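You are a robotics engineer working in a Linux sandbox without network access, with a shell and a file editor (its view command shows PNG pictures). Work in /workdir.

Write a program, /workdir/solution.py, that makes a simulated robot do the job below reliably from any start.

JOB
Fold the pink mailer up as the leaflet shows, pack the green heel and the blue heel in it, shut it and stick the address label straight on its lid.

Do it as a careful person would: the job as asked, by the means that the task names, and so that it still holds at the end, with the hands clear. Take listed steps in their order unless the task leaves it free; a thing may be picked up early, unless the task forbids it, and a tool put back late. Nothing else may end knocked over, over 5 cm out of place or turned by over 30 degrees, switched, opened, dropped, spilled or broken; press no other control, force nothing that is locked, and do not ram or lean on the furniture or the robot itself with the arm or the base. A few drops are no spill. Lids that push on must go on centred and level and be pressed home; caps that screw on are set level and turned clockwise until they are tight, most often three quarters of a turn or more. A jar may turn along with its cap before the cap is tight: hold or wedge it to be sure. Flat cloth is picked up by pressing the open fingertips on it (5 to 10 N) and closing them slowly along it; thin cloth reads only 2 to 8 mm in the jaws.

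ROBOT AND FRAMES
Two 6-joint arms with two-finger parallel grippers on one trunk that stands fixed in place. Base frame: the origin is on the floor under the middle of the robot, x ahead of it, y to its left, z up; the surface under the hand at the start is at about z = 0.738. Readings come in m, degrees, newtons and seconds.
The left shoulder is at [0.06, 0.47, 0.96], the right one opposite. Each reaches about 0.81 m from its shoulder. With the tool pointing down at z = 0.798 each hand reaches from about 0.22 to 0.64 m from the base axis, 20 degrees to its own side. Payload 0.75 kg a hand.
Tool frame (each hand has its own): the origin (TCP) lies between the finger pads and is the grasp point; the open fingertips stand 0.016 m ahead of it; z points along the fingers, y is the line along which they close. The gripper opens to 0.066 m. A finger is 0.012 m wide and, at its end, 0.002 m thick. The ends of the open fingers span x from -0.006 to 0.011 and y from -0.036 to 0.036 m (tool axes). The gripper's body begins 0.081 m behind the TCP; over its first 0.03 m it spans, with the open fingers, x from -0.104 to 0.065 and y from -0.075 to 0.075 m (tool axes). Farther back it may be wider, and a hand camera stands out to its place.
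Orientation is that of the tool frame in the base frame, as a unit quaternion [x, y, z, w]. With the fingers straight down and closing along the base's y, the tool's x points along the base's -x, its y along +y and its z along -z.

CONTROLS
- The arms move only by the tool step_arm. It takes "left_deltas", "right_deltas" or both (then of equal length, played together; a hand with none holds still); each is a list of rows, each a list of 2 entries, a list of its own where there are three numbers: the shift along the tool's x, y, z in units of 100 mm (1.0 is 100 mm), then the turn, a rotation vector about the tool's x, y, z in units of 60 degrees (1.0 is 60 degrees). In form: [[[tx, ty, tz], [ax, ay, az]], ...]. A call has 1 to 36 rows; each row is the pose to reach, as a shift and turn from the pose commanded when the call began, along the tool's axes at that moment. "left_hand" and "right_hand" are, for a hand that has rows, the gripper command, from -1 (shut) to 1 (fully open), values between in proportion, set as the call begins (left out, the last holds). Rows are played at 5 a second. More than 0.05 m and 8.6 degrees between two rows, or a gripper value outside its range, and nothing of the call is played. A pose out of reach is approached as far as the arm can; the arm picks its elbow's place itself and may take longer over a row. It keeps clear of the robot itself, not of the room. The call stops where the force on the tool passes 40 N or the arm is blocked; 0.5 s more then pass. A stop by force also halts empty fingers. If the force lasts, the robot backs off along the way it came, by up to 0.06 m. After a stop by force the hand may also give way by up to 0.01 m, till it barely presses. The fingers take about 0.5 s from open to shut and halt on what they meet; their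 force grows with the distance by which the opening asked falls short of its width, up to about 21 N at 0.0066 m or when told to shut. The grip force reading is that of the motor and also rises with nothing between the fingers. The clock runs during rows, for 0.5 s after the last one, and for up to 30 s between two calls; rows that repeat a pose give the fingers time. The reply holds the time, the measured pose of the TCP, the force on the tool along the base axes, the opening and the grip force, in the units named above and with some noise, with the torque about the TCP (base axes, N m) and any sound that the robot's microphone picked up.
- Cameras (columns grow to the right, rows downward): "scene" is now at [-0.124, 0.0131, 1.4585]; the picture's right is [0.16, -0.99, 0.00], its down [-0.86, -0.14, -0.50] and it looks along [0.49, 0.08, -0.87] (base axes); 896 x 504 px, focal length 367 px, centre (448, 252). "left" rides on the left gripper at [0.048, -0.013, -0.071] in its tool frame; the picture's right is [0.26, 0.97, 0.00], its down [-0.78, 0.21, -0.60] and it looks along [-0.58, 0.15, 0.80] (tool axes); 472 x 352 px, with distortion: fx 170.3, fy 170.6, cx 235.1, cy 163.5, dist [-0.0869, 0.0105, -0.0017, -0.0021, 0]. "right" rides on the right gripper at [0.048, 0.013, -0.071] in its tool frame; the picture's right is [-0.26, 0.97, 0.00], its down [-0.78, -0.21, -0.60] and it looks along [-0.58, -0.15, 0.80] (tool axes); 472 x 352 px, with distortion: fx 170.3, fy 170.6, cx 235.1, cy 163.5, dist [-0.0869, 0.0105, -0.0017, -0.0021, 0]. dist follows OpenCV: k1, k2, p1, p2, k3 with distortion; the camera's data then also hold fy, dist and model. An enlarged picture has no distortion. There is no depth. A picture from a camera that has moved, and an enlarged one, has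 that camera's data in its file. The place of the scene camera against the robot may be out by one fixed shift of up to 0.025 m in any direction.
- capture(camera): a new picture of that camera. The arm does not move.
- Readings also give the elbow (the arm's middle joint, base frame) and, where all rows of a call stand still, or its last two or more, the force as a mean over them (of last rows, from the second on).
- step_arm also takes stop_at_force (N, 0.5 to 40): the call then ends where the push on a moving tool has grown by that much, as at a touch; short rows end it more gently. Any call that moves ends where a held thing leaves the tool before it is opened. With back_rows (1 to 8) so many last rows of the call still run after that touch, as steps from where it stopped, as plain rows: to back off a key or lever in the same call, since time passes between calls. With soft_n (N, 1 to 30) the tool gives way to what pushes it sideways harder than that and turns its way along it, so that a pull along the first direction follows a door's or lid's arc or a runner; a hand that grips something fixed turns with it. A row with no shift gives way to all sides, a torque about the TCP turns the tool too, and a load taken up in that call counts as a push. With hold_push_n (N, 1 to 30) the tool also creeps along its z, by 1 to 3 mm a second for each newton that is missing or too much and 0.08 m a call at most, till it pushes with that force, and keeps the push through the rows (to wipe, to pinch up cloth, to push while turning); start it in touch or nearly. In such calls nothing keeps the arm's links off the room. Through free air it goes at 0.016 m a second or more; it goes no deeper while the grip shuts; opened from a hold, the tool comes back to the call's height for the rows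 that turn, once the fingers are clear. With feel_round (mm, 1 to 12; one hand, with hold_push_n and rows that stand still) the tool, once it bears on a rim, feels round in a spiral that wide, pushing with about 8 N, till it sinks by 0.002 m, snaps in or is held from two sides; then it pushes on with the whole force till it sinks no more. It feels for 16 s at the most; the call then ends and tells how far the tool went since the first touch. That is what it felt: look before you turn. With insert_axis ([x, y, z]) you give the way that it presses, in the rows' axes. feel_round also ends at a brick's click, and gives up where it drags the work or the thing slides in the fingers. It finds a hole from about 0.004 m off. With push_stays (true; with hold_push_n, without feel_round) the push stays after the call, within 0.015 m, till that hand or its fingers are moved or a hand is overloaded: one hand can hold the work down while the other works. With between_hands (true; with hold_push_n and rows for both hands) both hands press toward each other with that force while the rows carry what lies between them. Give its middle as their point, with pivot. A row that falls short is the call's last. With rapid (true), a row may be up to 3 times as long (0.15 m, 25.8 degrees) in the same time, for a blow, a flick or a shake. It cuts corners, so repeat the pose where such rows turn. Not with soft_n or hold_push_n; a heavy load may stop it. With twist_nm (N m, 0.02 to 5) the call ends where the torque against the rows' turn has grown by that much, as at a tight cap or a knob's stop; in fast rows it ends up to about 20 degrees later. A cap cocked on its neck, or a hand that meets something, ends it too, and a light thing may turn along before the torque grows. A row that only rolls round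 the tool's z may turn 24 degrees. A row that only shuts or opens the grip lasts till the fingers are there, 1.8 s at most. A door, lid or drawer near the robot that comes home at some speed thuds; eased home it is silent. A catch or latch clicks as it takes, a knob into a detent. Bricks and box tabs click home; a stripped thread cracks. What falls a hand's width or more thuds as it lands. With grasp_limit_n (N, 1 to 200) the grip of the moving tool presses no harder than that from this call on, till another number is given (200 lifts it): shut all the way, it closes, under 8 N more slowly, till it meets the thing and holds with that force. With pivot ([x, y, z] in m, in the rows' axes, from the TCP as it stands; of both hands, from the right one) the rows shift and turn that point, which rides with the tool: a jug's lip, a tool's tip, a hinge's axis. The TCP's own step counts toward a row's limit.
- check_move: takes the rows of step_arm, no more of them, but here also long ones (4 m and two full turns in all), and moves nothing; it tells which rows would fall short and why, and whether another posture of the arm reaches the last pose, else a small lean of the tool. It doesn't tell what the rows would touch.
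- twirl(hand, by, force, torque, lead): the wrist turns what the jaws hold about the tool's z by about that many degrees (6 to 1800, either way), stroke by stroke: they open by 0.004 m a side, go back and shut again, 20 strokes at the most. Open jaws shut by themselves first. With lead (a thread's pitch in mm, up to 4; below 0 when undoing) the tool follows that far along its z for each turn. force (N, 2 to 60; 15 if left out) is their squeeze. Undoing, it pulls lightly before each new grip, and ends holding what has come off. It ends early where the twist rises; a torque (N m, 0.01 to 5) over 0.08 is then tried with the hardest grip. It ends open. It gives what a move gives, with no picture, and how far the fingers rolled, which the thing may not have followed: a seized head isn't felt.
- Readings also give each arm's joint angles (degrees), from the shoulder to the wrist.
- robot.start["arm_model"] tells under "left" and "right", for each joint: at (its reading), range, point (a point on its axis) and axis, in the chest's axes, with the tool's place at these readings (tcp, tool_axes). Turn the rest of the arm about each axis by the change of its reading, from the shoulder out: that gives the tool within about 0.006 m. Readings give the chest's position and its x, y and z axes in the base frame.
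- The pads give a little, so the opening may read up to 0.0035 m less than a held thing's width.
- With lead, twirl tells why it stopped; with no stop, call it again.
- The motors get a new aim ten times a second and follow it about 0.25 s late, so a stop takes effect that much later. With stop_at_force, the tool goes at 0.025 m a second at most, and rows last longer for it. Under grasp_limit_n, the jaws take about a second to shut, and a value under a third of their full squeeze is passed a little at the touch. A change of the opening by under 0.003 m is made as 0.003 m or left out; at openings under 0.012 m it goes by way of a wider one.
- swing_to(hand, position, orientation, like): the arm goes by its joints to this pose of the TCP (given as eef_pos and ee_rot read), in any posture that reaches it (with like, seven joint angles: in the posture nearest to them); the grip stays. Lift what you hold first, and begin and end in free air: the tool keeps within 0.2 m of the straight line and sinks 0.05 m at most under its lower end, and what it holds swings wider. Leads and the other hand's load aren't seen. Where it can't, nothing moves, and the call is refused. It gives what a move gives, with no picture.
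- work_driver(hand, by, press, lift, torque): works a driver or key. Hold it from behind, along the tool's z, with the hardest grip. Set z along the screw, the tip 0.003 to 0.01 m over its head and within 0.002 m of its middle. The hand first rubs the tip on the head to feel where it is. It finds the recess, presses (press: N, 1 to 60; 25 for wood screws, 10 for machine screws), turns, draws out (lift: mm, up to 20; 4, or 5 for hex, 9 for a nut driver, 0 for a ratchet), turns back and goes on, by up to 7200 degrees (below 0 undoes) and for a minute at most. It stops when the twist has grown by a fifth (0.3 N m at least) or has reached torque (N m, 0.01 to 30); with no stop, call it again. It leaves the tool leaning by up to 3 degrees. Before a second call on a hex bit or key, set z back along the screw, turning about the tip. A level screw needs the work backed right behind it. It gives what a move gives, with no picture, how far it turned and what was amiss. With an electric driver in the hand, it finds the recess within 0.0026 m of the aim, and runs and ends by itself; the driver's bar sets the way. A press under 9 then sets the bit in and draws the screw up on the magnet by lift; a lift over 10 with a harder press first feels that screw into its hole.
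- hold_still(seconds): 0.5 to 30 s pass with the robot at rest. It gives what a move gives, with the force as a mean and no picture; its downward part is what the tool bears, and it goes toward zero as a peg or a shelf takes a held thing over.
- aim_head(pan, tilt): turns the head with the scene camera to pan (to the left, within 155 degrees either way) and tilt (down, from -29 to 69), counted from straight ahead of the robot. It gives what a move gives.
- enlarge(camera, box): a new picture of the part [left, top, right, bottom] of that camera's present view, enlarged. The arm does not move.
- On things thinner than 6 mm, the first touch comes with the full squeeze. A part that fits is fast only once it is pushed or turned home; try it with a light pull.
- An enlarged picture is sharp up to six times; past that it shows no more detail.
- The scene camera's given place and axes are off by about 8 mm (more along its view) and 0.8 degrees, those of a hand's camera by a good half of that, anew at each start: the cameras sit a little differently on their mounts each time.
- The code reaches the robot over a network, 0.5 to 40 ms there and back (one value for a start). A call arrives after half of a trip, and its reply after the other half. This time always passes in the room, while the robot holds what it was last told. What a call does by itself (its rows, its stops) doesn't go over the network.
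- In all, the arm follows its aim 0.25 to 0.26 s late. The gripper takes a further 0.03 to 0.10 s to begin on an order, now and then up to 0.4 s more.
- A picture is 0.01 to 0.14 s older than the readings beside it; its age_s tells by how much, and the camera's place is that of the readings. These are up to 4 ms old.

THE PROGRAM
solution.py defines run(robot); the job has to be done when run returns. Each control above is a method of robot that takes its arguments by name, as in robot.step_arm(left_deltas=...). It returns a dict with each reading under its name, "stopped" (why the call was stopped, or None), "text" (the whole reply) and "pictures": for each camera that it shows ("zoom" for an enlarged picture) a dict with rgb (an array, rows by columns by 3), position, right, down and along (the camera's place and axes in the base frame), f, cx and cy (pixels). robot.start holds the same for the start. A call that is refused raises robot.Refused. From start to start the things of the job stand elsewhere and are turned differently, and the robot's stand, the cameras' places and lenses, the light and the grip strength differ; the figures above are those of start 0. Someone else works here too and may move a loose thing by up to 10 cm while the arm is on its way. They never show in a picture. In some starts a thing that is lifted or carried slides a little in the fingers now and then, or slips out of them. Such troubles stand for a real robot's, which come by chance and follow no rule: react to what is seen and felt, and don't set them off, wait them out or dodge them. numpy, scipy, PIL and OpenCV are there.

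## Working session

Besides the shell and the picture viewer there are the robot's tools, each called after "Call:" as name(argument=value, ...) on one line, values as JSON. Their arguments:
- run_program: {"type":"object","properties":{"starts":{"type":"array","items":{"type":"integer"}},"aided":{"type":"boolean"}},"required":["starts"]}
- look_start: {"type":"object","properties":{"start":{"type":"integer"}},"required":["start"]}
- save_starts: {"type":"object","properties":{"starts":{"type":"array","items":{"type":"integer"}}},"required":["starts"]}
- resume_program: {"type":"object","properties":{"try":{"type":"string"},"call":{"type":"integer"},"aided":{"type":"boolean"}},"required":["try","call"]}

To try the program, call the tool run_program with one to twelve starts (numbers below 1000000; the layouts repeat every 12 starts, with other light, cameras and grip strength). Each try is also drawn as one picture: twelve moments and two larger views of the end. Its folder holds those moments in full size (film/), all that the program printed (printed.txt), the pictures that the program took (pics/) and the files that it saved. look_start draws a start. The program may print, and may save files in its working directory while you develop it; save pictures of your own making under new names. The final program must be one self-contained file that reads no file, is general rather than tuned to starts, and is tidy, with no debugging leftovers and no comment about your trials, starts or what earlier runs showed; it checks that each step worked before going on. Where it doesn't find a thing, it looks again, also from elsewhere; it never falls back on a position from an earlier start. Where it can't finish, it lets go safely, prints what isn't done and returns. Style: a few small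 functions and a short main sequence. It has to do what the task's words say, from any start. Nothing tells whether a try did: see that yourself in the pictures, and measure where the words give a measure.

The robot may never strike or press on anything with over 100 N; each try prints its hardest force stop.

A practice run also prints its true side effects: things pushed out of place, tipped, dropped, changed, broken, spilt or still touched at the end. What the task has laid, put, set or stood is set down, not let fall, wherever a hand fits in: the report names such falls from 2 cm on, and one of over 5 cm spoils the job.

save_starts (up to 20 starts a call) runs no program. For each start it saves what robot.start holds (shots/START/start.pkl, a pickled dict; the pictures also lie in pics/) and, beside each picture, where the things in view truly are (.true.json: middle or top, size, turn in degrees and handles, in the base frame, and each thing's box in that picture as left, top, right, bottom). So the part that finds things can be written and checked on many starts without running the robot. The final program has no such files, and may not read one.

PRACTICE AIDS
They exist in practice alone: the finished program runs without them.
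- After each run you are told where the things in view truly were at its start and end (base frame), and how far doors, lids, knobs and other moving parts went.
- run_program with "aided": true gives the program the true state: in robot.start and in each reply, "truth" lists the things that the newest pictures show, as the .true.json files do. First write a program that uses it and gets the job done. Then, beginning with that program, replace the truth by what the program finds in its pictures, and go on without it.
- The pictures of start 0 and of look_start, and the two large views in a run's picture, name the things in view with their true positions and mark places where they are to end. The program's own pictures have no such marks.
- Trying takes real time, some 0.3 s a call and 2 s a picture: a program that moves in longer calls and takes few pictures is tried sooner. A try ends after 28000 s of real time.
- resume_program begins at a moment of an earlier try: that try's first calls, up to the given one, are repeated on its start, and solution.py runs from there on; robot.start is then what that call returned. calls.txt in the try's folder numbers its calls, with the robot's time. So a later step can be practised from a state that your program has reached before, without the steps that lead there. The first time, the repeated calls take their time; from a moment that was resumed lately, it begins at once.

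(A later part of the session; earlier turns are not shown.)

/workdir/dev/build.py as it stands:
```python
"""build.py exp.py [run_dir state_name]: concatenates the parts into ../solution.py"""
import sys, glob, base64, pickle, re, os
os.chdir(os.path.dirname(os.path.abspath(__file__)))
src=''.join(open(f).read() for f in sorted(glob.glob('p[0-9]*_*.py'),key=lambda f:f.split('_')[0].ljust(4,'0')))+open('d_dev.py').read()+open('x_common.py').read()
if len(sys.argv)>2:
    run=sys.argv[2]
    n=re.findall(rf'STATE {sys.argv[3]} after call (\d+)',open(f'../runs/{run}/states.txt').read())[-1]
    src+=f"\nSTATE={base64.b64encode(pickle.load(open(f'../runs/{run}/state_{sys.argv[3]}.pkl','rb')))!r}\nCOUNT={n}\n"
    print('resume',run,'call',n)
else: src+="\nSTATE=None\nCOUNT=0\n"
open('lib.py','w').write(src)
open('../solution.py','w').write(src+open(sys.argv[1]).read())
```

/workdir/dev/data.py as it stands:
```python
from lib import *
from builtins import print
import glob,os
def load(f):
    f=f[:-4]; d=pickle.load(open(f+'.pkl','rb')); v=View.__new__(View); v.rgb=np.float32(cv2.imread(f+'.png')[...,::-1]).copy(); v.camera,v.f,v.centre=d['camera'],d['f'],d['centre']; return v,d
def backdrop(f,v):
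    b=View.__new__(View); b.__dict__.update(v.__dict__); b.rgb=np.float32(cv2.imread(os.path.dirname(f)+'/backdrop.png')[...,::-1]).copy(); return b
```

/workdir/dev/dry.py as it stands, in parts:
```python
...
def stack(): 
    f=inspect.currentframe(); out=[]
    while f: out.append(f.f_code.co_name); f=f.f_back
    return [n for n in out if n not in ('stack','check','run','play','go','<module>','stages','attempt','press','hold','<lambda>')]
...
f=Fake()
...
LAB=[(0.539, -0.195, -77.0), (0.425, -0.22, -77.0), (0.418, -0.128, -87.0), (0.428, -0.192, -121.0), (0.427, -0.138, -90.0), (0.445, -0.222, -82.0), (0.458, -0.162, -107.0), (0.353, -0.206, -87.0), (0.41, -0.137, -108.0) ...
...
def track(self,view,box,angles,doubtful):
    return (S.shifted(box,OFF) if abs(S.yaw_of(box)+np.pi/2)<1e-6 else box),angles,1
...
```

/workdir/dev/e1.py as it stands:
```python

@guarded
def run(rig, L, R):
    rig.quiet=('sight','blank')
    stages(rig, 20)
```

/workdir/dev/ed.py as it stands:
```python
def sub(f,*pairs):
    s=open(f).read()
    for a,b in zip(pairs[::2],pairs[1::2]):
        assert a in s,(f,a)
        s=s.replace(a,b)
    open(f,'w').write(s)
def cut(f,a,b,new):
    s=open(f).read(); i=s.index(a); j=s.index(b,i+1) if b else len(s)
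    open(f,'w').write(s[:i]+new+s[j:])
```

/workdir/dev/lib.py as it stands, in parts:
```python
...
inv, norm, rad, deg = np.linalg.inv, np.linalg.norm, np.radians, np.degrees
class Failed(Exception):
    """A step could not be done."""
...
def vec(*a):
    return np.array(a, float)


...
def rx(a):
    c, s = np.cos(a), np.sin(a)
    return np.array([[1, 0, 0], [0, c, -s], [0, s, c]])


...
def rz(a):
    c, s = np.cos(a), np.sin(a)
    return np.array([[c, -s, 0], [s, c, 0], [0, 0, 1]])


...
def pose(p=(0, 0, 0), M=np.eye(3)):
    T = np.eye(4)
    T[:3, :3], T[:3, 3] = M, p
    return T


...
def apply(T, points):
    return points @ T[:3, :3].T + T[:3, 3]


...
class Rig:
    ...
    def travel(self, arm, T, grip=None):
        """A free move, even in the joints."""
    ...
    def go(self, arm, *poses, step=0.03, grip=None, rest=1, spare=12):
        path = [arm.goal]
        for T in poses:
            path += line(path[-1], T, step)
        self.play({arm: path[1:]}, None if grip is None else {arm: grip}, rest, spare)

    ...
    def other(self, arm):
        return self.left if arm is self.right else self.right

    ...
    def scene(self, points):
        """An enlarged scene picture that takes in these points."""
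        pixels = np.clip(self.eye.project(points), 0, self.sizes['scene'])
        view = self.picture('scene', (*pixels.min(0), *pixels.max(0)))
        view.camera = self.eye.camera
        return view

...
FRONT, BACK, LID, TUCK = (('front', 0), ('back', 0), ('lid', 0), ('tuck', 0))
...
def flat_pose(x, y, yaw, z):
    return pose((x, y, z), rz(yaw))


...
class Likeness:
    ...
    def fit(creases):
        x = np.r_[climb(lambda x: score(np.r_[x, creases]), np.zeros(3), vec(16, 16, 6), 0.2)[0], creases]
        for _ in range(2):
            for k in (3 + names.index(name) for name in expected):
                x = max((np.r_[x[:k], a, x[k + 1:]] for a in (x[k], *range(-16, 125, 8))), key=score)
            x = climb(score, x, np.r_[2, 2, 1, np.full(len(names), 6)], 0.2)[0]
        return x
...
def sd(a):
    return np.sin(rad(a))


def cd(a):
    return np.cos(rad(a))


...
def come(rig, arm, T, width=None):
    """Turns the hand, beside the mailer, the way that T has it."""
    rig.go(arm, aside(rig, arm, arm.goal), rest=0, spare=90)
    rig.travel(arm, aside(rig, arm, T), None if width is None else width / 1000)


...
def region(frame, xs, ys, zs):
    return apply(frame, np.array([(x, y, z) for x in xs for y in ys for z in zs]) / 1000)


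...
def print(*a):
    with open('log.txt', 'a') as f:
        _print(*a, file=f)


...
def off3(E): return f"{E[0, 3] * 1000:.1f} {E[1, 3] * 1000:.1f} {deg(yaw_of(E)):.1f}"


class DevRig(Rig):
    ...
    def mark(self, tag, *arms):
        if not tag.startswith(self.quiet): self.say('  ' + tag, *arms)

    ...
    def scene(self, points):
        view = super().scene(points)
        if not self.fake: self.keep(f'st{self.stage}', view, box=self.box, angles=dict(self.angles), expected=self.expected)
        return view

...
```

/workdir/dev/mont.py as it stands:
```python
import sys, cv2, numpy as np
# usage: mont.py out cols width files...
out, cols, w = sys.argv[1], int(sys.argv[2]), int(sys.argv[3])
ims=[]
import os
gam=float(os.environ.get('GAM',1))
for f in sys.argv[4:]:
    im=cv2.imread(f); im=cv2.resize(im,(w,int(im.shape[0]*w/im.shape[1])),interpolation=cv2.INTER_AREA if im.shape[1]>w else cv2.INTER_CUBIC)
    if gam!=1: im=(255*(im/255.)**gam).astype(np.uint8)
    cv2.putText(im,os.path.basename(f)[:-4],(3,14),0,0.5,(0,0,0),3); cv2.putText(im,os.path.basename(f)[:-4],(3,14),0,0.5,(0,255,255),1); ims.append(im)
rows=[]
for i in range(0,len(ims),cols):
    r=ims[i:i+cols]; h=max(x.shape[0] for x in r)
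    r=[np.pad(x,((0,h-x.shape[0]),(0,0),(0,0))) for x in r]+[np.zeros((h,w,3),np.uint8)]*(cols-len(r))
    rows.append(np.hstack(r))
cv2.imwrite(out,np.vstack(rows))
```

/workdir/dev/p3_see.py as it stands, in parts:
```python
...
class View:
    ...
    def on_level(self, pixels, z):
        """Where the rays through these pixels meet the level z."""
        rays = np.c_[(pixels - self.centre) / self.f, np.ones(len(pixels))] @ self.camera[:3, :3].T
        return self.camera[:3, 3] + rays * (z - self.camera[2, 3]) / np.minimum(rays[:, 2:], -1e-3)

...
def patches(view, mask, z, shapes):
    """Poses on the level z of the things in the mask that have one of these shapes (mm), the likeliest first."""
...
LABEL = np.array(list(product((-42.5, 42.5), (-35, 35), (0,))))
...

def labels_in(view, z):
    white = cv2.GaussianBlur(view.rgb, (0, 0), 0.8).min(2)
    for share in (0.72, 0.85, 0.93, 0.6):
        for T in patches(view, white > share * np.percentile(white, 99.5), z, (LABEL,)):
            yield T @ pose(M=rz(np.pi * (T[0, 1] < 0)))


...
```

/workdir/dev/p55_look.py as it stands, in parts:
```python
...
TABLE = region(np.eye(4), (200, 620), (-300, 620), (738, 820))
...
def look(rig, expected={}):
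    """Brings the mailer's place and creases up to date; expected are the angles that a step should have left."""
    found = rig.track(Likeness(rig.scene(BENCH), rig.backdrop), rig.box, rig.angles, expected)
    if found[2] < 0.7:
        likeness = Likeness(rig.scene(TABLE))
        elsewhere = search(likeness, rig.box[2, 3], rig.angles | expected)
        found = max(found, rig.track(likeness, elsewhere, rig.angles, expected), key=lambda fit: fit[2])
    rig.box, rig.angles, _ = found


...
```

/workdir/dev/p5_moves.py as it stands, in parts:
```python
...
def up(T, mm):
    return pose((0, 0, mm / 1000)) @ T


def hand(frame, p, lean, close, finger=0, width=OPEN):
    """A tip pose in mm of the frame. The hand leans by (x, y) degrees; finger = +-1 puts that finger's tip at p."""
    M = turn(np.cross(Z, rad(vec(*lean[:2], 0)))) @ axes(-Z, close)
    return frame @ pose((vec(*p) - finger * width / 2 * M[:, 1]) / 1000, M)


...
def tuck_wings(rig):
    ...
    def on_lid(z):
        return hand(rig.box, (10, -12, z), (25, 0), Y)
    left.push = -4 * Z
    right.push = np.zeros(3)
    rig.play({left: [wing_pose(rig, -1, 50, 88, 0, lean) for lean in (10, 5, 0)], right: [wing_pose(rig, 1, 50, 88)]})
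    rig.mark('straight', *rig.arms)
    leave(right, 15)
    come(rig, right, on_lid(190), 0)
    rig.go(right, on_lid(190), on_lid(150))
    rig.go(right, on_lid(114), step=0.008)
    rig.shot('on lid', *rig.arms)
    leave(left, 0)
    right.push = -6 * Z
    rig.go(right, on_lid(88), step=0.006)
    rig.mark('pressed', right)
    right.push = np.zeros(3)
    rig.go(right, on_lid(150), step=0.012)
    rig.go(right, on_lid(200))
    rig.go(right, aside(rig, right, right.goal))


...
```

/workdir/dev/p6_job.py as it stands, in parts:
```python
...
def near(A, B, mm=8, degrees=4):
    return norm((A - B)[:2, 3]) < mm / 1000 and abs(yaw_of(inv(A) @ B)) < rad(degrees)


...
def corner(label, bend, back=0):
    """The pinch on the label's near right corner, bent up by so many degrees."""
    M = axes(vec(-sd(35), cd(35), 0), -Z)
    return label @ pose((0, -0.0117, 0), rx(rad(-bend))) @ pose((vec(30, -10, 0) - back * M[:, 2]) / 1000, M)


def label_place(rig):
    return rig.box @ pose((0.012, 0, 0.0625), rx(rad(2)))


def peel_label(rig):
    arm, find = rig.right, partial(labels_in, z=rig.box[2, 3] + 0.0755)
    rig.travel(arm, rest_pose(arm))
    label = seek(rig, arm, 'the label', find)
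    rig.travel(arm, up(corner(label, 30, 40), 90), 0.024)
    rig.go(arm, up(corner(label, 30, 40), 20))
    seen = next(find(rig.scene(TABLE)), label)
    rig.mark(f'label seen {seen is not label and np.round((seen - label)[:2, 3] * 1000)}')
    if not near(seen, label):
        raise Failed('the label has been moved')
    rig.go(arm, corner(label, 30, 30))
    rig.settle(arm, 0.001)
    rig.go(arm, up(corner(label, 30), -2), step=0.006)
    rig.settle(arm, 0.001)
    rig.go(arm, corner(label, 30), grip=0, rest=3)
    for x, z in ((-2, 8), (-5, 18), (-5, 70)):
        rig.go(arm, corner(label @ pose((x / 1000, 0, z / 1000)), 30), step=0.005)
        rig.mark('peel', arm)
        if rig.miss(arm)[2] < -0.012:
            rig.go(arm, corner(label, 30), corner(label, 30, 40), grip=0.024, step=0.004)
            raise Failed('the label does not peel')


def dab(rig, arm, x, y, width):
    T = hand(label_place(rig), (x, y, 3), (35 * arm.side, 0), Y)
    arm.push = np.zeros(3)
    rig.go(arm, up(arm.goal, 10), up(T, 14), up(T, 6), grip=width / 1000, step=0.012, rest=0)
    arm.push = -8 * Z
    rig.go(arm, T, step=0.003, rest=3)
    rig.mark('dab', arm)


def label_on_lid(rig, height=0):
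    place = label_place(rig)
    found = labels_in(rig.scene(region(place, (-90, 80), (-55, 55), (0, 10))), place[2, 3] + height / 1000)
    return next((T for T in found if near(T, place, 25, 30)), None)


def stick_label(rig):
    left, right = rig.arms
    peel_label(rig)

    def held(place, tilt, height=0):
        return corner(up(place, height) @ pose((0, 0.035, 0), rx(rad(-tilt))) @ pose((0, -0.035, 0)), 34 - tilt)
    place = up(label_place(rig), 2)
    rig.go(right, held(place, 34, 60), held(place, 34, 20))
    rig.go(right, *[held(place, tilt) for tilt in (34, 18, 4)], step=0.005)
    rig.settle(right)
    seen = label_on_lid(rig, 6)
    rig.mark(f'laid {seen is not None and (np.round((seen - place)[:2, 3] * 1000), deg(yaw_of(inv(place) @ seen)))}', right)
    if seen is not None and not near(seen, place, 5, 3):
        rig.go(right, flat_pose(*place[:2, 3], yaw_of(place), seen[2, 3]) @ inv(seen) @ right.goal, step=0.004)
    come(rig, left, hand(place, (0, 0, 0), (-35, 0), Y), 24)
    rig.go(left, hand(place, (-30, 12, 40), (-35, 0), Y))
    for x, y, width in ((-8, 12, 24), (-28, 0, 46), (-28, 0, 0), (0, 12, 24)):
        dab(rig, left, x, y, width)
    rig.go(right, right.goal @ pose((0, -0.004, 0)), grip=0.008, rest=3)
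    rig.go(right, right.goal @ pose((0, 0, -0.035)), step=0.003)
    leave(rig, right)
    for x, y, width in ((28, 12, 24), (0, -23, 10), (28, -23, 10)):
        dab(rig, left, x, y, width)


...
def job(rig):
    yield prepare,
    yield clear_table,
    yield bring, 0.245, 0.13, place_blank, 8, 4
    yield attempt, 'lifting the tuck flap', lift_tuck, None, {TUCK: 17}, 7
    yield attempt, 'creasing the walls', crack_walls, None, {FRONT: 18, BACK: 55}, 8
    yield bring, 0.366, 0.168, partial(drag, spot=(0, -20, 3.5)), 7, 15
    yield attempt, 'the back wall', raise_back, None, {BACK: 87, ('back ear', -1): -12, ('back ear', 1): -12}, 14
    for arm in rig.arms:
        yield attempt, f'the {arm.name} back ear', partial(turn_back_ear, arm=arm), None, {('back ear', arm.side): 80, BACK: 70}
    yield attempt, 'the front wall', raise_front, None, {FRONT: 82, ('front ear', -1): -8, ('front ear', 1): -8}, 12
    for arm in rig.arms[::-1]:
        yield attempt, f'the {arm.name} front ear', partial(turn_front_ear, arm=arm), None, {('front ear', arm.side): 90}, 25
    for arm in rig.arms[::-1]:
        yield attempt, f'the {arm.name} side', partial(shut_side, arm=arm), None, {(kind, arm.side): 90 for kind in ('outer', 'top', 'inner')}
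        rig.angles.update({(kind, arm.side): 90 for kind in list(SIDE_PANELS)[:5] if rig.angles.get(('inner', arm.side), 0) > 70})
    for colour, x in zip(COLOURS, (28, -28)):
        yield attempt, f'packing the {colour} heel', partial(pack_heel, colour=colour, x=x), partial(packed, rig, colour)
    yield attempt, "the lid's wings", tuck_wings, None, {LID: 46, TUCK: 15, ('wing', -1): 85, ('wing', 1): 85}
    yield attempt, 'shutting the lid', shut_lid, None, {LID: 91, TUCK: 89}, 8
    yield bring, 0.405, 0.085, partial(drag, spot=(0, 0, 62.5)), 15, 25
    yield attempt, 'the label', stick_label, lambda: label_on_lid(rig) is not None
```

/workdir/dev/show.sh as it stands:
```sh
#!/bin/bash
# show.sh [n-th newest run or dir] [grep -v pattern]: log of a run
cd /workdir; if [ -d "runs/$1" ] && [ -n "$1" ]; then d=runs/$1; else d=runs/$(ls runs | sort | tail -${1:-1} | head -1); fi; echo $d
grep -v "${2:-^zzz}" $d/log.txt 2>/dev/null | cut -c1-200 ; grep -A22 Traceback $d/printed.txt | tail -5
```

View /tmp/m.png

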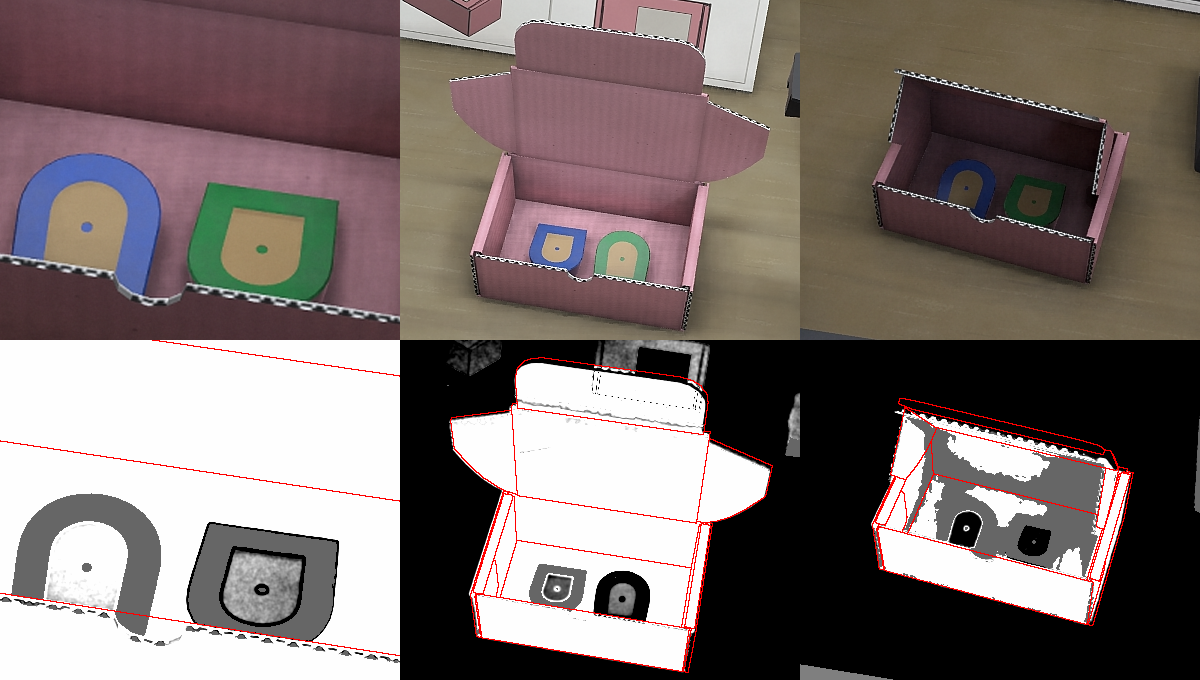

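```bash
cd /workdir/dev; cat ed.py; python3 - <<'E'
from ed import *
sub('p6_job.py',
'''    return label @ pose((0, -0.0117, 0), rx(rad(-bend))) @ pose((vec(30, -10, 0) - back * M[:, 2]) / 1000, M)''',
'''    return label @ pose((vec(0, -11.7, 0) - back * M[:, 2]) / 1000, rx(rad(-bend))) @ pose((0.03, -0.01, 0), M)''',
'''    rig.travel(arm, up(corner(label, 30, 40), 90), 0.024)
    rig.go(arm, up(corner(label, 30, 40), 20))''',
'''    rig.travel(arm, up(corner(label, 30, 40), 100), 0.028)
    rig.go(arm, up(corner(label, 30, 40), 30))''',
'''    rig.go(arm, corner(label, 30, 30))
''','''    rig.go(arm, up(corner(label, 30, 30), -2))
''',
'''            raise Failed('the label does not peel')
''','''            raise Failed('the label does not peel')
    if any(near(T, label) for T in find(rig.scene(TABLE))):
        raise Failed('the label is still on the feeder')
''',
'''    rig.go(arm, up(arm.goal, 10), up(T, 14), up(T, 6), grip=width / 1000, step=0.012, rest=0)''',
'''    rig.go(arm, up(arm.goal, 12), step=0.012)
    rig.go(arm, up(T, 14), up(T, 6), grip=width / 1000, step=0.012, rest=0)''',
'''{LID: 46, TUCK: 15, ('wing', -1): 85, ('wing', 1): 85}''','''{LID: 48, ('wing', -1): 85, ('wing', 1): 85}''')
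sub('p5_moves.py','''hand(rig.box, (10, -12, z), (25, 0), Y)''','''hand(rig.box, (10, -20, z), (25, 0), Y)''',
'on_lid(114)','on_lid(121)','on_lid(88)','on_lid(86)','on_lid(190), on_lid(150))','on_lid(190), on_lid(155))')
sub('p55_look.py','''        found = max(found, rig.track(likeness, elsewhere, rig.angles, expected), key=lambda fit: fit[2])
''','''        other = rig.track(likeness, elsewhere, rig.angles, expected)
        if likeness(*other[:2]) > likeness(*found[:2]) + 0.15 * likeness.area:
            found = other
''')
E
python3 build.py e1.py 090_start12 16; for l in 0 2 5; do LAB=$l python3 dry.py | tail -12; done
```

```text
def sub(f,*pairs):
    s=open(f).read()
    for a,b in zip(pairs[::2],pairs[1::2]):
        assert a in s,(f,a)
        s=s.replace(a,b)
    open(f,'w').write(s)
def cut(f,a,b,new):
    s=open(f).read(); i=s.index(a); j=s.index(b,i+1) if b else len(s)
    open(f,'w').write(s[:i]+new+s[j:])
resume 090_start12 call 495
s 61.2
s 61.2
s 61.2Traceback (most recent call last):
  File "/workdir/dev/dry.py", line 60, in <module>
    try: S.run(f)
         ~~~~~^^^
  File "/workdir/solution.py", line 1775, in run
    body(rig, *rig.arms)
    ~~~~^^^^^^^^^^^^^^^^
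  File "/workdir/solution.py", line 1803, in run
    stages(rig, 20)
    ~~~~~~^^^^^^^^^
  File "/workdir/solution.py", line 1787, in stages
    f(rig, *args)
    ~^^^^^^^^^^^^
  File "/workdir/solution.py", line 1533, in attempt
    if done() if done else all(rig.angles[name] > angle - spare for name, angle in expected.items()):
                           ~~~^^^^^^^^^^^^^^^^^^^^^^^^^^^^^^^^^^^^^^^^^^^^^^^^^^^^^^^^^^^^^^^^^^^^^^
  File "/workdir/solution.py", line 1533, in <genexpr>
    if done() if done else all(rig.angles[name] > angle - spare for name, angle in expected.items()):
                               ~~~~~~~~~~^^^^^^
KeyError: ('lid', 0)
Traceback (most recent call last):
  File "/workdir/dev/dry.py", line 60, in <module>
    try: S.run(f)
         ~~~~~^^^
  File "/workdir/solution.py", line 1775, in run
    body(rig, *rig.arms)
    ~~~~^^^^^^^^^^^^^^^^
  File "/workdir/solution.py", line 1803, in run
    stages(rig, 20)
    ~~~~~~^^^^^^^^^
  File "/workdir/solution.py", line 1787, in stages
    f(rig, *args)
    ~^^^^^^^^^^^^
  File "/workdir/solution.py", line 1533, in attempt
    if done() if done else all(rig.angles[name] > angle - spare for name, angle in expected.items()):
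                           ~~~^^^^^^^^^^^^^^^^^^^^^^^^^^^^^^^^^^^^^^^^^^^^^^^^^^^^^^^^^^^^^^^^^^^^^^
  File "/workdir/solution.py", line 1533, in <genexpr>
    if done() if done else all(rig.angles[name] > angle - spare for name, angle in expected.items()):
                               ~~~~~~~~~~^^^^^^
KeyError: ('lid', 0)
Traceback (most recent call last):
  File "/workdir/dev/dry.py", line 60, in <module>
    try: S.run(f)
         ~~~~~^^^
  File "/workdir/solution.py", line 1775, in run
    body(rig, *rig.arms)
    ~~~~^^^^^^^^^^^^^^^^
  File "/workdir/solution.py", line 1803, in run
    stages(rig, 20)
    ~~~~~~^^^^^^^^^
  File "/workdir/solution.py", line 1787, in stages
    f(rig, *args)
    ~^^^^^^^^^^^^
  File "/workdir/solution.py", line 1533, in attempt
    if done() if done else all(rig.angles[name] > angle - spare for name, angle in expected.items()):
                           ~~~^^^^^^^^^^^^^^^^^^^^^^^^^^^^^^^^^^^^^^^^^^^^^^^^^^^^^^^^^^^^^^^^^^^^^^
  File "/workdir/solution.py", line 1533, in <genexpr>
    if done() if done else all(rig.angles[name] > angle - spare for name, angle in expected.items()):
                               ~~~~~~~~~~^^^^^^
KeyError: ('lid', 0)
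```

```bash
cd /workdir/dev; cat dry.py; cat clash.py | head -60
```

```text
"""dry.py [dx dy dyaw]: runs solution.py on a kinematic stand-in, to catch reach, clearance and coding errors."""
import sys, os, pickle, inspect, numpy as np, importlib.util
sys.path.insert(0,'/workdir/dev'); import clash
os.makedirs('/tmp/dry',exist_ok=True); os.chdir('/tmp/dry'); os.system('rm -f /tmp/dry/*')
spec=importlib.util.spec_from_file_location('sol','/workdir/solution.py'); S=importlib.util.module_from_spec(spec); sys.modules['sol']=S; spec.loader.exec_module(S)
OFF=[float(a) for a in sys.argv[1:4]] or [0,0,0]
worst={}
FEED=[S.inv(S.flat_pose(x,y,S.rad(a),0)) for x,y,a in [(0.539, -0.195, -77.0), (0.425, -0.22, -77.0), (0.418, -0.128, -87.0), (0.428, -0.192, -121.0), (0.427, -0.138, -90.0), (0.353, -0.206, -87.0), (0.41, -0.137, -108.0), (0.493, -0.153, -60.0), (0.438, -0.143, -79.0)]]
def stack(): 
    f=inspect.currentframe(); out=[]
    while f: out.append(f.f_code.co_name); f=f.f_back
    return [n for n in out if n not in ('stack','check','run','play','go','<module>','stages','attempt','press','hold','<lambda>')]
class Fake:
    Refused=KeyboardInterrupt
    start=pickle.load(open('/workdir/shots/3/start.pkl','rb'))
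    rows=0
    def attach(self,rig): self.rig=rig
    def reply(self):
        r={'stopped':None,'text':''}
        for a in self.rig.arms:
            T=S.fk(a.side,a.aim); n=a.name
            r.update({n+'_eef_pos':T[:3,3],n+'_ee_rot':S.Rotation.from_matrix(T[:3,:3]).as_quat(),n+'_joint angles':np.insert(S.deg(a.aim),2,0),n+'_width':a.width,n+'_ft_force':-a.push*1.5,n+'_grip_force':getattr(a,'fg',0)})
        return r
    def check(self,routes,grips):
        rig=self.rig; st=stack(); free=bool({'come','leave','travel'}&set(st))
        def note(a,what,g):
            k=(rig.stage,'<'.join(st[:3]),a.name[0],what); worst[k]=min(worst.get(k,(99,'')),(g,S.ints(S.apply(S.inv(rig.box),T[:3,3])*1000)))
        def pts(a,i):
            r=routes.get(a,[a.aim]); T=a.tip(r[min(i,len(r)-1)]); w=1000*(grips or {}).get(a,a.width)
            return T,w,np.vstack([P[::3] for P in clash.gripper(a.side,w).values()])@T[:3,:3].T+T[:3,3]*1000
        from scipy.spatial import cKDTree
        for a,r in routes.items():
            for i in range(len(r)):
                if i and i<len(r)-1 and abs(r[i]-last).max()<.03: continue
                last=r[i]; T,w,P=pts(a,i); z=rig.box[2,3]*1000
                note(a,'plate',np.hypot(np.maximum(P[:,0]-175,0),np.maximum(P[:,2]-833,0)).min()-15)
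                if 'peel_label' not in st: note(a,'feeder',min(np.max([*(abs(S.apply(F,P/1000)[:,:2]*1000-(0,48))-60).T,P[:,2]-z-77],0).min() for F in FEED))
                note(a,'leaflet',np.max([560+.68*(P[:,2]-z)-P[:,0],P[:,2]-z-260],0).min())
                note(a,'hand',cKDTree(P).query(pts(rig.other(a),i)[2],distance_upper_bound=40)[0].min()-15)
                if free and ('leave' not in st or T[2,3]*1000-z>95):
                    for s in clash.gaps(S.inv(rig.box)@T,a.side,w,rig.angles,10).split('; '):
                        if s and 'floor' not in s: note(a,s.split()[0],float(s.split()[1].split('@')[0]))
    def step_arm(self,**k):
        for a in self.rig.arms:
            if a.name+'_hand' in k:
                w=(k[a.name+'_hand']+1)*.033; st=stack()
                a.width=max(w,.045 if 'take_heel' in st else .05 if 'prise' in st else .0064 if 'fold_front_ear' in st else .009 if 'fold_side' in st else .0023 if 'pinch' in st else 0); a.fg=20*(w<a.width)
        self.rows+=3+max(len(v) for n,v in k.items() if 'deltas' in n); return self.reply()
    def __getattr__(self,k): return lambda **kw: self.reply()
    def enlarge(self,**k): return {'pictures':{'zoom':self.start['pictures']['scene']},'text':''}
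f=Fake()
S.heels_in=lambda view,colour,table:[S.flat_pose(*{'green':(.36,.5),'blue':(.52,.43)}[colour],.3,table)]
LAB=[(0.539, -0.195, -77.0), (0.425, -0.22, -77.0), (0.418, -0.128, -87.0), (0.428, -0.192, -121.0), (0.427, -0.138, -90.0), (0.445, -0.222, -82.0), (0.458, -0.162, -107.0), (0.353, -0.206, -87.0), (0.41, -0.137, -108.0), (0.488, -0.182, -100.0), (0.493, -0.153, -60.0), (0.438, -0.143, -79.0)][int(os.environ.get('LAB',11))]
S.labels_in=lambda view,z:iter([S.flat_pose(*LAB[:2],S.rad(LAB[2]),z)])
S.packed=lambda *a:True
S.label_on_lid=lambda rig,h=0:S.label_place(rig)
def track(self,view,box,angles,doubtful):
    return (S.shifted(box,OFF) if abs(S.yaw_of(box)+np.pi/2)<1e-6 else box),angles,1
S.DevRig.track=track
try: S.run(f)
finally:
    print('s',f.rows/5); os.system("grep -v '^  \\|^==%s' log.txt"%('' if os.environ.get('J') else '\\|^#'))
    by={}
    for k,(g,at) in worst.items():
        if g<6: by.setdefault(k[:3],[]).append(f'{k[3]} {g:.0f}{at}')
    for k,v in by.items(): print(*k,*v)
"""Offline clearance of the gripper from the mailer's panels (mm)."""
from lib import *
from builtins import print
def boxpts(lo,hi,s=5):
    return np.stack(np.meshgrid(*[np.linspace(a,b,int((b-a)/s)+2) for a,b in zip(lo,hi)]),-1).reshape(-1,3)
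import functools
def gripper(side,w): return gripper_(side,round(w))
@functools.cache
def gripper_(side,w):
    parts={}
    for f in (1,-1):
        P=[]
        for d in np.r_[0:62:2.,65:98:4]:
            h=4.8+min(d,60)*.364; a=w/2+d*.087; b=w/2+2+min(d,60)*.445
            P.append(boxpts((-h,a,-d),(h,b,-d),3))
        P.append(boxpts((-37,w/2+6,-97),(30,w/2+26,-78)))
        parts[f'f{f:+d}']=np.vstack(P)*(1,f,1)
    r=boxpts((-27,-75,-125),(20,75,-97)); r[:,0]=-3.5+(r[:,0]+3.5)*np.interp(abs(r[:,1]),(30,75),(1.42,.92))
    parts['rail']=r; parts['body']=boxpts((-34,-30,-230),(27,30,-125),8)
    parts['cam']=boxpts((39,side*14.5-11,-106),(62,side*14.5+11,-83))
    parts['block']=np.vstack([boxpts((-108,-22,-140),(-62,22,-105)),boxpts((-62,-10,-150),(-30,10,-125))])
    return parts
def gaps(T,side,w,angles,below=6):
    """T: tip pose in the mailer's frame (m)."""
    out=[]; places=folded(angles)
    for pn,P in gripper(side,w).items():
        P=P@T[:3,:3].T+T[:3,3]*1000
        if P[:,2].min()<below+3: out.append(f'{pn}/floor {P[:,2].min()-3:.0f}')
        for name,(_,_,_,C) in PANELS.items():
            if apply(places[name],C)[:,2].max()<2: continue
            Q=apply(inv(places[name]),P); C=cv2.convexHull(C[:,:2].astype(np.float32))[:,0].astype(float)
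            E=np.roll(C,-1,0)-C; N=E[:,::-1]*(1,-1)/norm(E,axis=1,keepdims=True); N*=np.sign(((C-C.mean(0))*N).sum(1))[:,None]
            inpl=((Q[:,None,:2]-C)*N).sum(2).max(1); d=np.hypot(np.maximum(inpl,0),np.maximum(abs(Q[:,2]-1.5)-1.5,0)); k=d.argmin(); g=d[k]
            h=Q[inpl<0,2]-1.5
            if g<2.5 and len(h) and h.max()>-1.5 and h.min()<1.5:
                g=-min(h.max()+1.5,1.5-h.min(),-inpl[abs(Q[:,2]-1.5)<4].min())
                k=np.flatnonzero(inpl<0)[h.argmax() if h.max()<-h.min() else h.argmin()]
            if g<below: out.append(f"{pn}/{name[0].replace(' ','')}{'l r'[name[1]+1].strip()} {g:.0f}@z{P[k,2]:.0f}")
    return '; '.join(out)
```

```bash
cd /workdir/dev; python3 - <<'E'
from ed import *
sub('dry.py','else box),angles,1','else box),angles|doubtful,1',
"S.labels_in=lambda view,z:iter([S.flat_pose(*LAB[:2],S.rad(LAB[2]),z)])","S.labels_in=lambda view,z:iter([S.flat_pose(*LAB[:2],S.rad(LAB[2]),z)] if '<genexpr>' in stack() or f.rig.right.width>.001 or 'seek' in stack() else [])")
E
for l in 0 3 7 10; do LAB=$l python3 dry.py 2>&1| tail -8; done
```

```text
s 191.2
19 leave<stick_label r plate 0(85,-70,109)
s 193.6
19 leave<stick_label r plate 0(85,-70,109)
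s 192.2
19 peel_label<stick_label r plate -15(347,-84,95)
19 leave<stick_label r plate 0(85,-70,109)
s 193.8
19 leave<stick_label r plate 0(85,-70,109)
```

```bash
cd /workdir/dev; python3 - <<'E'
from ed import *
sub('p6_job.py','vec(-sd(35), cd(35), 0)','vec(-1, 1, 0)','corner(label, 30, 40)','corner(label, 30, 32)','corner(label, 30, 30)','corner(label, 30, 26)')
E
python3 build.py e1.py 090_start12 19; for l in 0 1 2 3 4 5 6 7 8 9 10 11; do echo -n "$l: "; J=1 LAB=$l python3 dry.py 2>&1| grep -v "label l\|^s " | tail -4; done
```

```text
resume 090_start12 call 556
0: # the label r q3>102 |q4|<77 q5 -56..82 q6 -83..125 q2<43
1: # the label r q3>102 |q4|<72 q5 -64..82 q6 -83..125 q2<43
2: # the label r q3>102 |q4|<25 q5 -62..82 q6 -83..125 q2<43
3: # the label r q3>102 |q4|<57 q5 -64..82 q6 -93..125 q2<43
19 peel_label<stick_label r plate 6(301,-41,79)
4: # the label r q3>102 |q4|<25 q5 -62..82 q6 -84..125 q2<43
5: # the label r q3>102 |q4|<65 q5 -63..82 q6 -83..125 q2<43
6: # the label r q3>102 |q4|<26 q5 -61..82 q6 -84..125 q2<43
7: # the label r q3>102 |q4|<37 q5 -79..82 q6 -84..125 q2<43
19 peel_label<stick_label r plate 0(349,-98,111)
8: # the label r q3>102 |q4|<39 q5 -63..82 q6 -86..125 q2<43
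9: # the label r q3>102 |q4|<25 q5 -59..82 q6 -84..125 q2<43
10: # the label r q3>102 |q4|<91 q5 -62..82 q6 -82..125 q2<43
11: # the label r q3>102 |q4|<53 q5 -59..82 q6 -83..125 q2<43
```

Call:
resume_program(try="090_start12", call=556, aided=true)

```text
start 12: the program ran to its end; ended at 1105 s after 53 calls; force stops 0; side effects: none; picture: runs/092_start12/film.png
truly, at the start (base frame, m): pink mailer middle [0.304, 0.075, 0.739], turned -66.0 degrees; green heel middle [0.401, 0.393, 0.747], turned 170.0 degrees; pink mailer inside top [0.308, 0.076, 0.741], turned -66.0 degrees; blue heel middle [0.52, 0.429, 0.747], turned -83.0 degrees; address label middle [0.539, -0.195, 0.813], turned -77.0 degrees; pink mailer right outer wall middle [0.352, -0.034, 0.739], turned to -0.0 degrees (shut 90.0, open 0.0); pink mailer right wall top middle [0.366, -0.065, 0.739], turned to 0.0 degrees (shut 90.0, open 0.0); pink mailer right inner wall middle [0.38, -0.096, 0.739], turned to 0.0 degrees (shut 90.0, open 0.0); pink mailer right front ear middle [0.272, -0.058, 0.739], turned to -0.0 degrees (shut 90.0, open 0.0); pink mailer right back ear middle [0.424, 0.009, 0.739], turned to 0.0 degrees (shut 90.0, open 0.0); pink mailer left lid wing middle [0.418, 0.233, 0.739], turned to 0.0 degrees (shut 90.0, open 0.0); pink mailer left back ear middle [0.336, 0.208, 0.739], turned to 0.0 degrees (shut 90.0, open 0.0); pink mailer front wall middle [0.227, 0.041, 0.739], turned to 0.0 degrees (shut 90.0, open 0.0); pink mailer back wall middle [0.382, 0.109, 0.739], turned to -0.0 degrees (shut 90.0, open 0.0); pink mailer left inner wall middle [0.229, 0.245, 0.739], turned to 0.0 degrees (shut 90.0, open 0.0); pink mailer right lid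 wing middle [0.498, 0.052, 0.739], turned to 0.0 degrees (shut 90.0, open 0.0)
truly, at the end (base frame, m): pink mailer middle [0.415, 0.084, 0.739], turned -91.0 degrees; pink mailer inside top [0.419, 0.084, 0.741], turned -91.0 degrees; address label middle [0.419, 0.068, 0.8], turned -91.0 degrees; pink mailer left wall top middle [0.416, 0.169, 0.8], turned to 88.3 degrees (shut 90.0, open 0.0); pink mailer right wall top middle [0.414, -0.001, 0.801], turned to 84.9 degrees (shut 90.0, open 0.0); pink mailer right front ear middle [0.383, -0.001, 0.769], turned to 89.5 degrees (shut 90.0, open 0.0); pink mailer left outer wall middle [0.416, 0.172, 0.77], turned to 89.5 degrees (shut 90.0, open 0.0); pink mailer left front ear middle [0.385, 0.169, 0.769], turned to 89.5 degrees (shut 90.0, open 0.0); pink mailer left lid wing middle [0.417, 0.161, 0.776], turned to 89.0 degrees (shut 90.0, open 0.0); pink mailer left inner wall middle [0.415, 0.165, 0.77], turned to 91.1 degrees (shut 90.0, open 0.0); pink mailer right outer wall middle [0.414, -0.005, 0.77], turned to 89.6 degrees (shut 90.0, open 0.0); pink mailer right inner wall middle [0.414, 0.002, 0.771], turned to 94.7 degrees (shut 90.0, open 0.0); pink mailer right lid wing middle [0.415, 0.006, 0.775], turned to 88.7 degrees (shut 90.0, open 0.0); pink mailer lid middle [0.415, 0.084, 0.798], turned to 91.5 degrees (shut 90.0, open 0.0); pink mailer front wall middle [0.36, 0.084, 0.769], turned to 89.4 degrees (shut 90.0, open 0.0); pink mailer tuck flap middle [0.363, 0.084, 0.769], turned to 88.1 degrees (shut 90.0, open 0.0)
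truly, parts that move: pink mailer right outer wall turns from 90 (shut) to 0 (open) degrees: -0 at the start, -0 to 89.6 on the way, 89.6 at the end; pink mailer right wall top turns from 90 (shut) to 0 (open) degrees: 0 at the start, 0 to 84.9 on the way, 84.9 at the end; pink mailer right inner wall turns from 90 (shut) to 0 (open) degrees: 0 at the start, 0 to 94.7 on the way, 94.7 at the end; pink mailer right front ear turns from 90 (shut) to 0 (open) degrees: -0 at the start, -0 to 89.5 on the way, 89.5 at the end; pink mailer right back ear turns from 90 (shut) to 0 (open) degrees: 0 at the start, 0 to 0 on the way, 0 at the end; pink mailer left lid wing turns from 90 (shut) to 0 (open) degrees: 0 at the start, 0 to 89 on the way, 89 at the end; pink mailer left back ear turns from 90 (shut) to 0 (open) degrees: 0 at the start, 0 to 0 on the way, 0 at the end; pink mailer front wall turns from 90 (shut) to 0 (open) degrees: 0 at the start, 0 to 89.4 on the way, 89.4 at the end
```

```bash
cd /workdir/dev; ./show.sh; cd ../runs/$(ls ../runs | tail -1); python3 ../../dev/mont.py /tmp/m.png 2 560 s00[3-6]*.png
```

```text
runs/092_start12
  label seen [0. 0.] | L92 T88
  peel | r (313,111,81) m(3,-1,-7) F(-2,13,-12) w0.0 g32.8 | L92 T88 rt85
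  peel | r (307,111,99) m(0,-1,0) F(-1,5,-5) w0.0 g32.9 | L92 T88 rt85
  peel | r (306,112,151) m(-2,-1,0) F(-2,4,-2) w0.0 g33.3 | L92 T88 rt85
  laid False | r (42,-18,73) m(0,2,0) F(1,-1,-4) w0.0 g32.8 | L92 T88 rt85 ri95
  dab | l (3,11,67) m(-1,-1,1) F(-2,-1,11) w23.7 g0.0 | L92 T88 rt85 ri95
  dab | l (-17,0,67) m(-1,0,1) F(-2,-2,12) w45.4 g0.2 | L92 T88 rt85 ri95
  dab | l (-19,-1,67) m(-3,0,1) F(-3,-1,13) w0.0 g24.1 | L92 T88 rt85 ri95
  dab | l (10,10,68) m(-2,-2,2) F(-5,-6,12) w23.7 g0.1 | L92 T88 rt85 ri95
  dab | l (39,11,67) m(-1,-1,1) F(-2,-1,11) w23.7 g0.1 | L92 T88 rt85 ri95
  dab | l (11,-25,65) m(-1,-2,1) F(-2,-1,10) w9.6 g0.0 | L92 T88 rt85 ri95
  dab | l (37,-25,66) m(-3,-2,1) F(-3,-1,11) w9.9 g0.2 | L92 T88 rt85 ri95
 look s5 0s cover 0.98 moved 2.0 0.5 -0.2 err -0.9 -1.5 -0.0 F100/89
== 19 the label ok, call 609, t 1104
```

View /tmp/m.png

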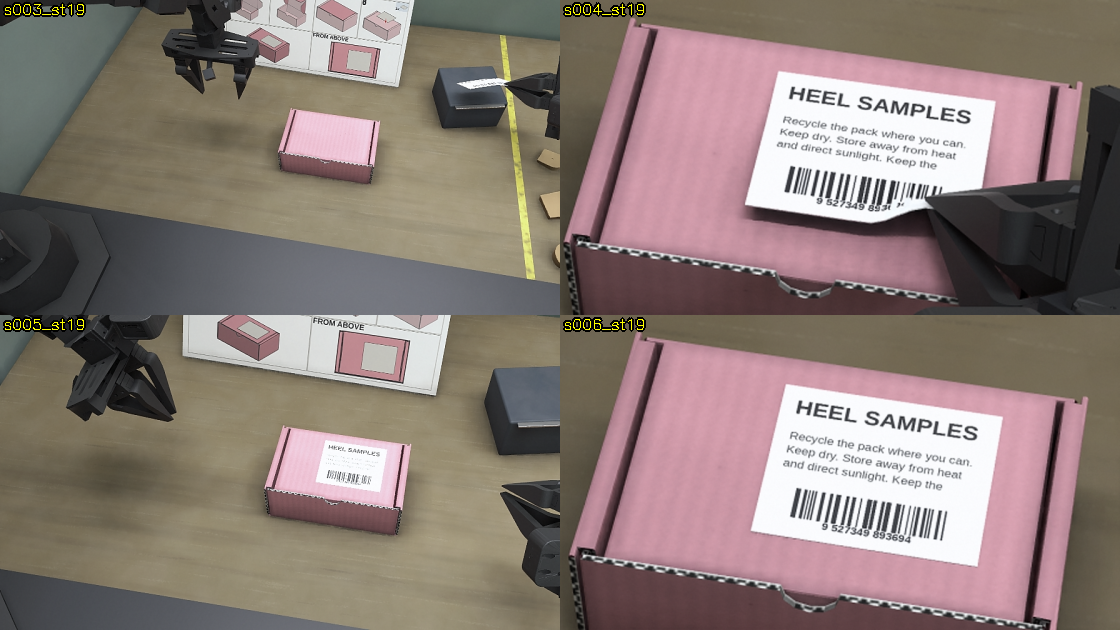

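```bash
cd /workdir; for r in 090_start4 090_start12; do sed -n '/== 2 /,/== 5 /p' runs/$r/log.txt | grep -v "  leg\|  arc" | cut -c1-170; echo; done
```

```text
== 2 placing the mailer ok, call 139, t 230
  landed3 | l (13,245,4) m(-3,-1,0) F(-1,-2,11) w65.0 g0.1 |  | off 0.8 -1.0 -0.0
  edge | l (16,243,5) m(0,0,1) F(-2,12,-2) w62.1 g8.2 | r (28,126,5) m(2,0,-1) F(3,-14,32) w65.9 g0.0 |  | off 0.8 -0.9 -0.1
 look s22 0s cover 1.00 moved -1.0 -0.0 0.0 err -1.0 0.8 -0.1 T18
== 3 lifting the tuck flap ok, call 168, t 284
   ~ box moved -1.7 6.9 -2.4 call 188 l(56,221,33)
  pinch | l (57,221,33) m(7,-6,1) F(-8,-16,0) w1.9 g33.1 | B6 L7 T64 ro-2 rt2 | off -0.7 4.4 -1.8 t1
   ~ box moved 5.5 -3.6 0.4 call 190 l(48,-48,162)
  carry | l (53,119,183) m(3,-4,0) F(-6,-8,-5) w1.9 g32.4 | B65 L4 T27 ro-30 rt28 | off 2.3 2.4 -2.2 t1
   ~ box moved 1.1 33.3 1.1 call 192 r(198,38,150)
   ~ box moved -44.6 122.0 1.5 call 193 l(52,137,183)
  carry | l (52,137,183) m(2,1,5) F(-7,-9,-3) w1.9 g33.3 | B71 L3 T14 ro-11 rt14 | off 7.0 48.9 -0.5 t5
 look s23 0s cover 0.98 moved 3.5 52.5 1.0 err -3.5 3.5 1.5 B72 T25/14 ro0/-11 rt0/14
   ~ box moved -1.7 -14.2 0.3 call 207 l(50,59,235)
  carry | l (50,59,235) m(0,-2,0) F(-8,-8,-6) w1.9 g33.1 | F39 B38 T27 rt14 | off 0.6 -16.5 -0.4 t39
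   ~ box moved 1.7 55.0 -0.0 call 208 r(60,-77,51)
   ~ box moved 1.1 28.3 -0.1 call 209 l(53,123,186)
  carry | l (53,123,186) m(3,0,6) F(-6,-7,-1) w1.9 g33.5 | F25 B79 L3 T17 rt14 | off 4.0 66.7 -0.5 t7
   ~ box moved 2.1 -8.9 -4.0 call 211 l(54,125,186)
 look s24 0s cover 0.99 moved 5.0 59.5 -3.5 err -0.8 2.1 0.6 F24 B64 rt0/14
== 4 creasing the walls ok, call 214, t 369
   ~ box moved 1.5 -27.4 -1.4 call 221 l(0,-49,3)
   ~ box moved -1.1 -20.5 0.1 call 226 l(-1,-72,3)
   ~ box moved 1.8 -25.4 -0.8 call 227 l(-1,-98,3)
   ~ box moved 2.5 -23.9 -0.6 call 229 l(1,-123,2)
 look s25 0s cover 0.99 moved -1.0 1.0 -3.3 err 0.8 1.3 0.2 rt0/13
== 5 placing the mailer ok, call 231, t 396

== 2 placing the mailer ok, call 129, t 203
  landed9 | l (18,250,5) m(2,4,2) F(0,-1,9) w65.6 g0.1 |  | off 0.4 -0.3 0.0
  edge | l (21,243,6) m(5,0,2) F(7,23,-2) w63.7 g7.7 | r (28,127,5) m(2,1,-1) F(7,-17,33) w65.9 g0.1 |  | off 0.4 -0.4 0.0
 look s17 0s cover 1.00 moved 0.0 -1.0 0.5 err -0.2 0.1 -0.0 T19
== 3 lifting the tuck flap ok, call 164, t 263
  pinch | l (51,226,33) m(1,-1,2) F(-9,-11,2) w1.9 g33.0 | L3 T74 | off -0.6 0.3 -0.2
  carry | l (52,119,184) m(2,-4,1) F(-5,-6,-2) w1.9 g33.0 | B64 L4 T28 ro-4 rt5 | off -0.8 1.3 -0.3 t1
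   ~ box moved -0.4 15.0 0.2 call 189 r(201,35,150)
   ~ box moved -37.7 114.0 -1.7 call 190 l(53,134,182)
  carry | l (53,134,182) m(3,-2,4) F(-7,-10,-2) w1.9 g33.2 | B65 L3 T24 | off 1.0 16.4 0.1
 look s18 0s cover 0.99 moved 0.5 17.5 -0.2 err -0.5 1.1 -0.4 B68
   ~ box moved 0.1 -4.1 -0.1 call 199 l(50,60,235)
  carry | l (50,60,235) m(0,-2,0) F(-7,-6,-2) w1.9 g33.3 | F23 B58 T23 ro2 | off -1.3 -3.2 -0.5 t23
   ~ box moved 0.8 12.0 -0.1 call 200 r(60,-77,53)
   ~ box moved 1.9 21.1 -0.6 call 201 l(54,123,187)
  carry | l (54,123,187) m(4,0,7) F(-3,-6,3) w1.9 g32.7 | F23 B71 L4 T32 | off 1.8 29.9 -1.2
 look s19 0s cover 1.00 moved 0.5 29.5 -1.2 err 0.3 1.7 -0.1 F22 B62
== 4 creasing the walls ok, call 206, t 343
   ~ box moved 3.5 -18.0 -0.4 call 216 l(6,-42,4)
   ~ box moved 1.0 -13.7 0.3 call 221 l(6,-59,4)
 look s20 0s cover 0.99 moved -2.5 2.5 0.0 err 0.8 1.2 -0.1 
== 5 placing the mailer ok, call 224, t 370
```

```bash
cd /workdir/dev; python3 - <<'E'
from ed import *
cut('p3_see.py','def labels_in','def track','''def whites(view):
    """Masks of the white things, for several ideas of white."""
    white = cv2.GaussianBlur(view.rgb, (0, 0), 0.8).min(2)
    return [white > share * np.percentile(white, 99.5) for share in (0.72, 0.85, 0.93, 0.6)]


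def labels_in(view, z):
    return (T @ pose(M=rz(np.pi * (T[0, 1] < 0))) for mask in whites(view) for T in patches(view, mask, z, (LABEL,)))


def held_label(view, place):
    """The pose of a label near this place, told by its two far corners."""
    for mask in whites(view):
        edge = max(cv2.findContours(np.uint8(mask), cv2.RETR_LIST, cv2.CHAIN_APPROX_SIMPLE)[0], key=cv2.contourArea)
        points = apply(inv(place), view.on_level(edge[:, 0], place[2, 3]))
        left, right = (points[(points @ (side, 1, 0)).argmax()] for side in (-1, 1))
        if abs(norm(right - left) - 0.085) < 0.004:
            return place @ pose((left + right) * (0.5, 0.5, 0), rz(np.arctan2(*(right - left)[1::-1]))) @ pose((0, -0.035, 0))
    return place


''')
cut('p6_job.py','def label_on_lid','def stick_label','''def lid_picture(rig):
    return rig.scene(region(label_place(rig), (-90, 80), (-55, 55), (0, 10)))


def labelled(rig):
    return any(near(T, label_place(rig), 25, 8) for T in labels_in(lid_picture(rig), label_place(rig)[2, 3]))


''')
cut('p6_job.py','    seen = label_on_lid(rig, 6)','    come(rig, left, hand(place','''    seen = held_label(lid_picture(rig), place)
    rig.mark(f'laid {seen is not place and off3(inv(place) @ seen)}', right)
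    if not near(seen, place, 6, 2.5):
        rig.go(right, place @ inv(seen) @ right.goal, step=0.004)
''')
sub('p6_job.py',"lambda: label_on_lid(rig) is not None","partial(labelled, rig)")
sub('dry.py',"S.label_on_lid=lambda rig,h=0:S.label_place(rig)","S.labelled=lambda rig:True\nS.held_label=lambda v,p:p")
E
python3 build.py e1.py; python3 - <<'E'
import sys; sys.path.insert(0,'/workdir/dev')
from data import *
for f in ['092_start12/s004','092_start12/s006','090_start13/s050','090_start13/s052','090_start9/s045','090_start9/s047']:
    v,d=load(glob.glob('/workdir/runs/'+f+'*.pkl')[0])
    class R: box=d['box']
    p=up(label_place(R),2); s=held_label(v,p); print(f,s is p,off3(inv(p)@s),[off3(inv(p)@T) for T in labels_in(v,p[2,3]-.002)][:1])
E
```

```text
092_start12/s004 False 4.2 3.0 0.2 []
092_start12/s006 False 4.3 3.4 -0.4 ['4.4 4.1 0.2']
090_start13/s050 False 3.4 -2.6 0.8 []
090_start13/s052 False 0.9 -6.8 -0.4 ['0.9 -6.0 -0.0']
090_start9/s045 False 1.5 0.2 0.5 []
090_start9/s047 False -1.6 -6.6 0.4 ['-1.5 -5.6 0.5']
```

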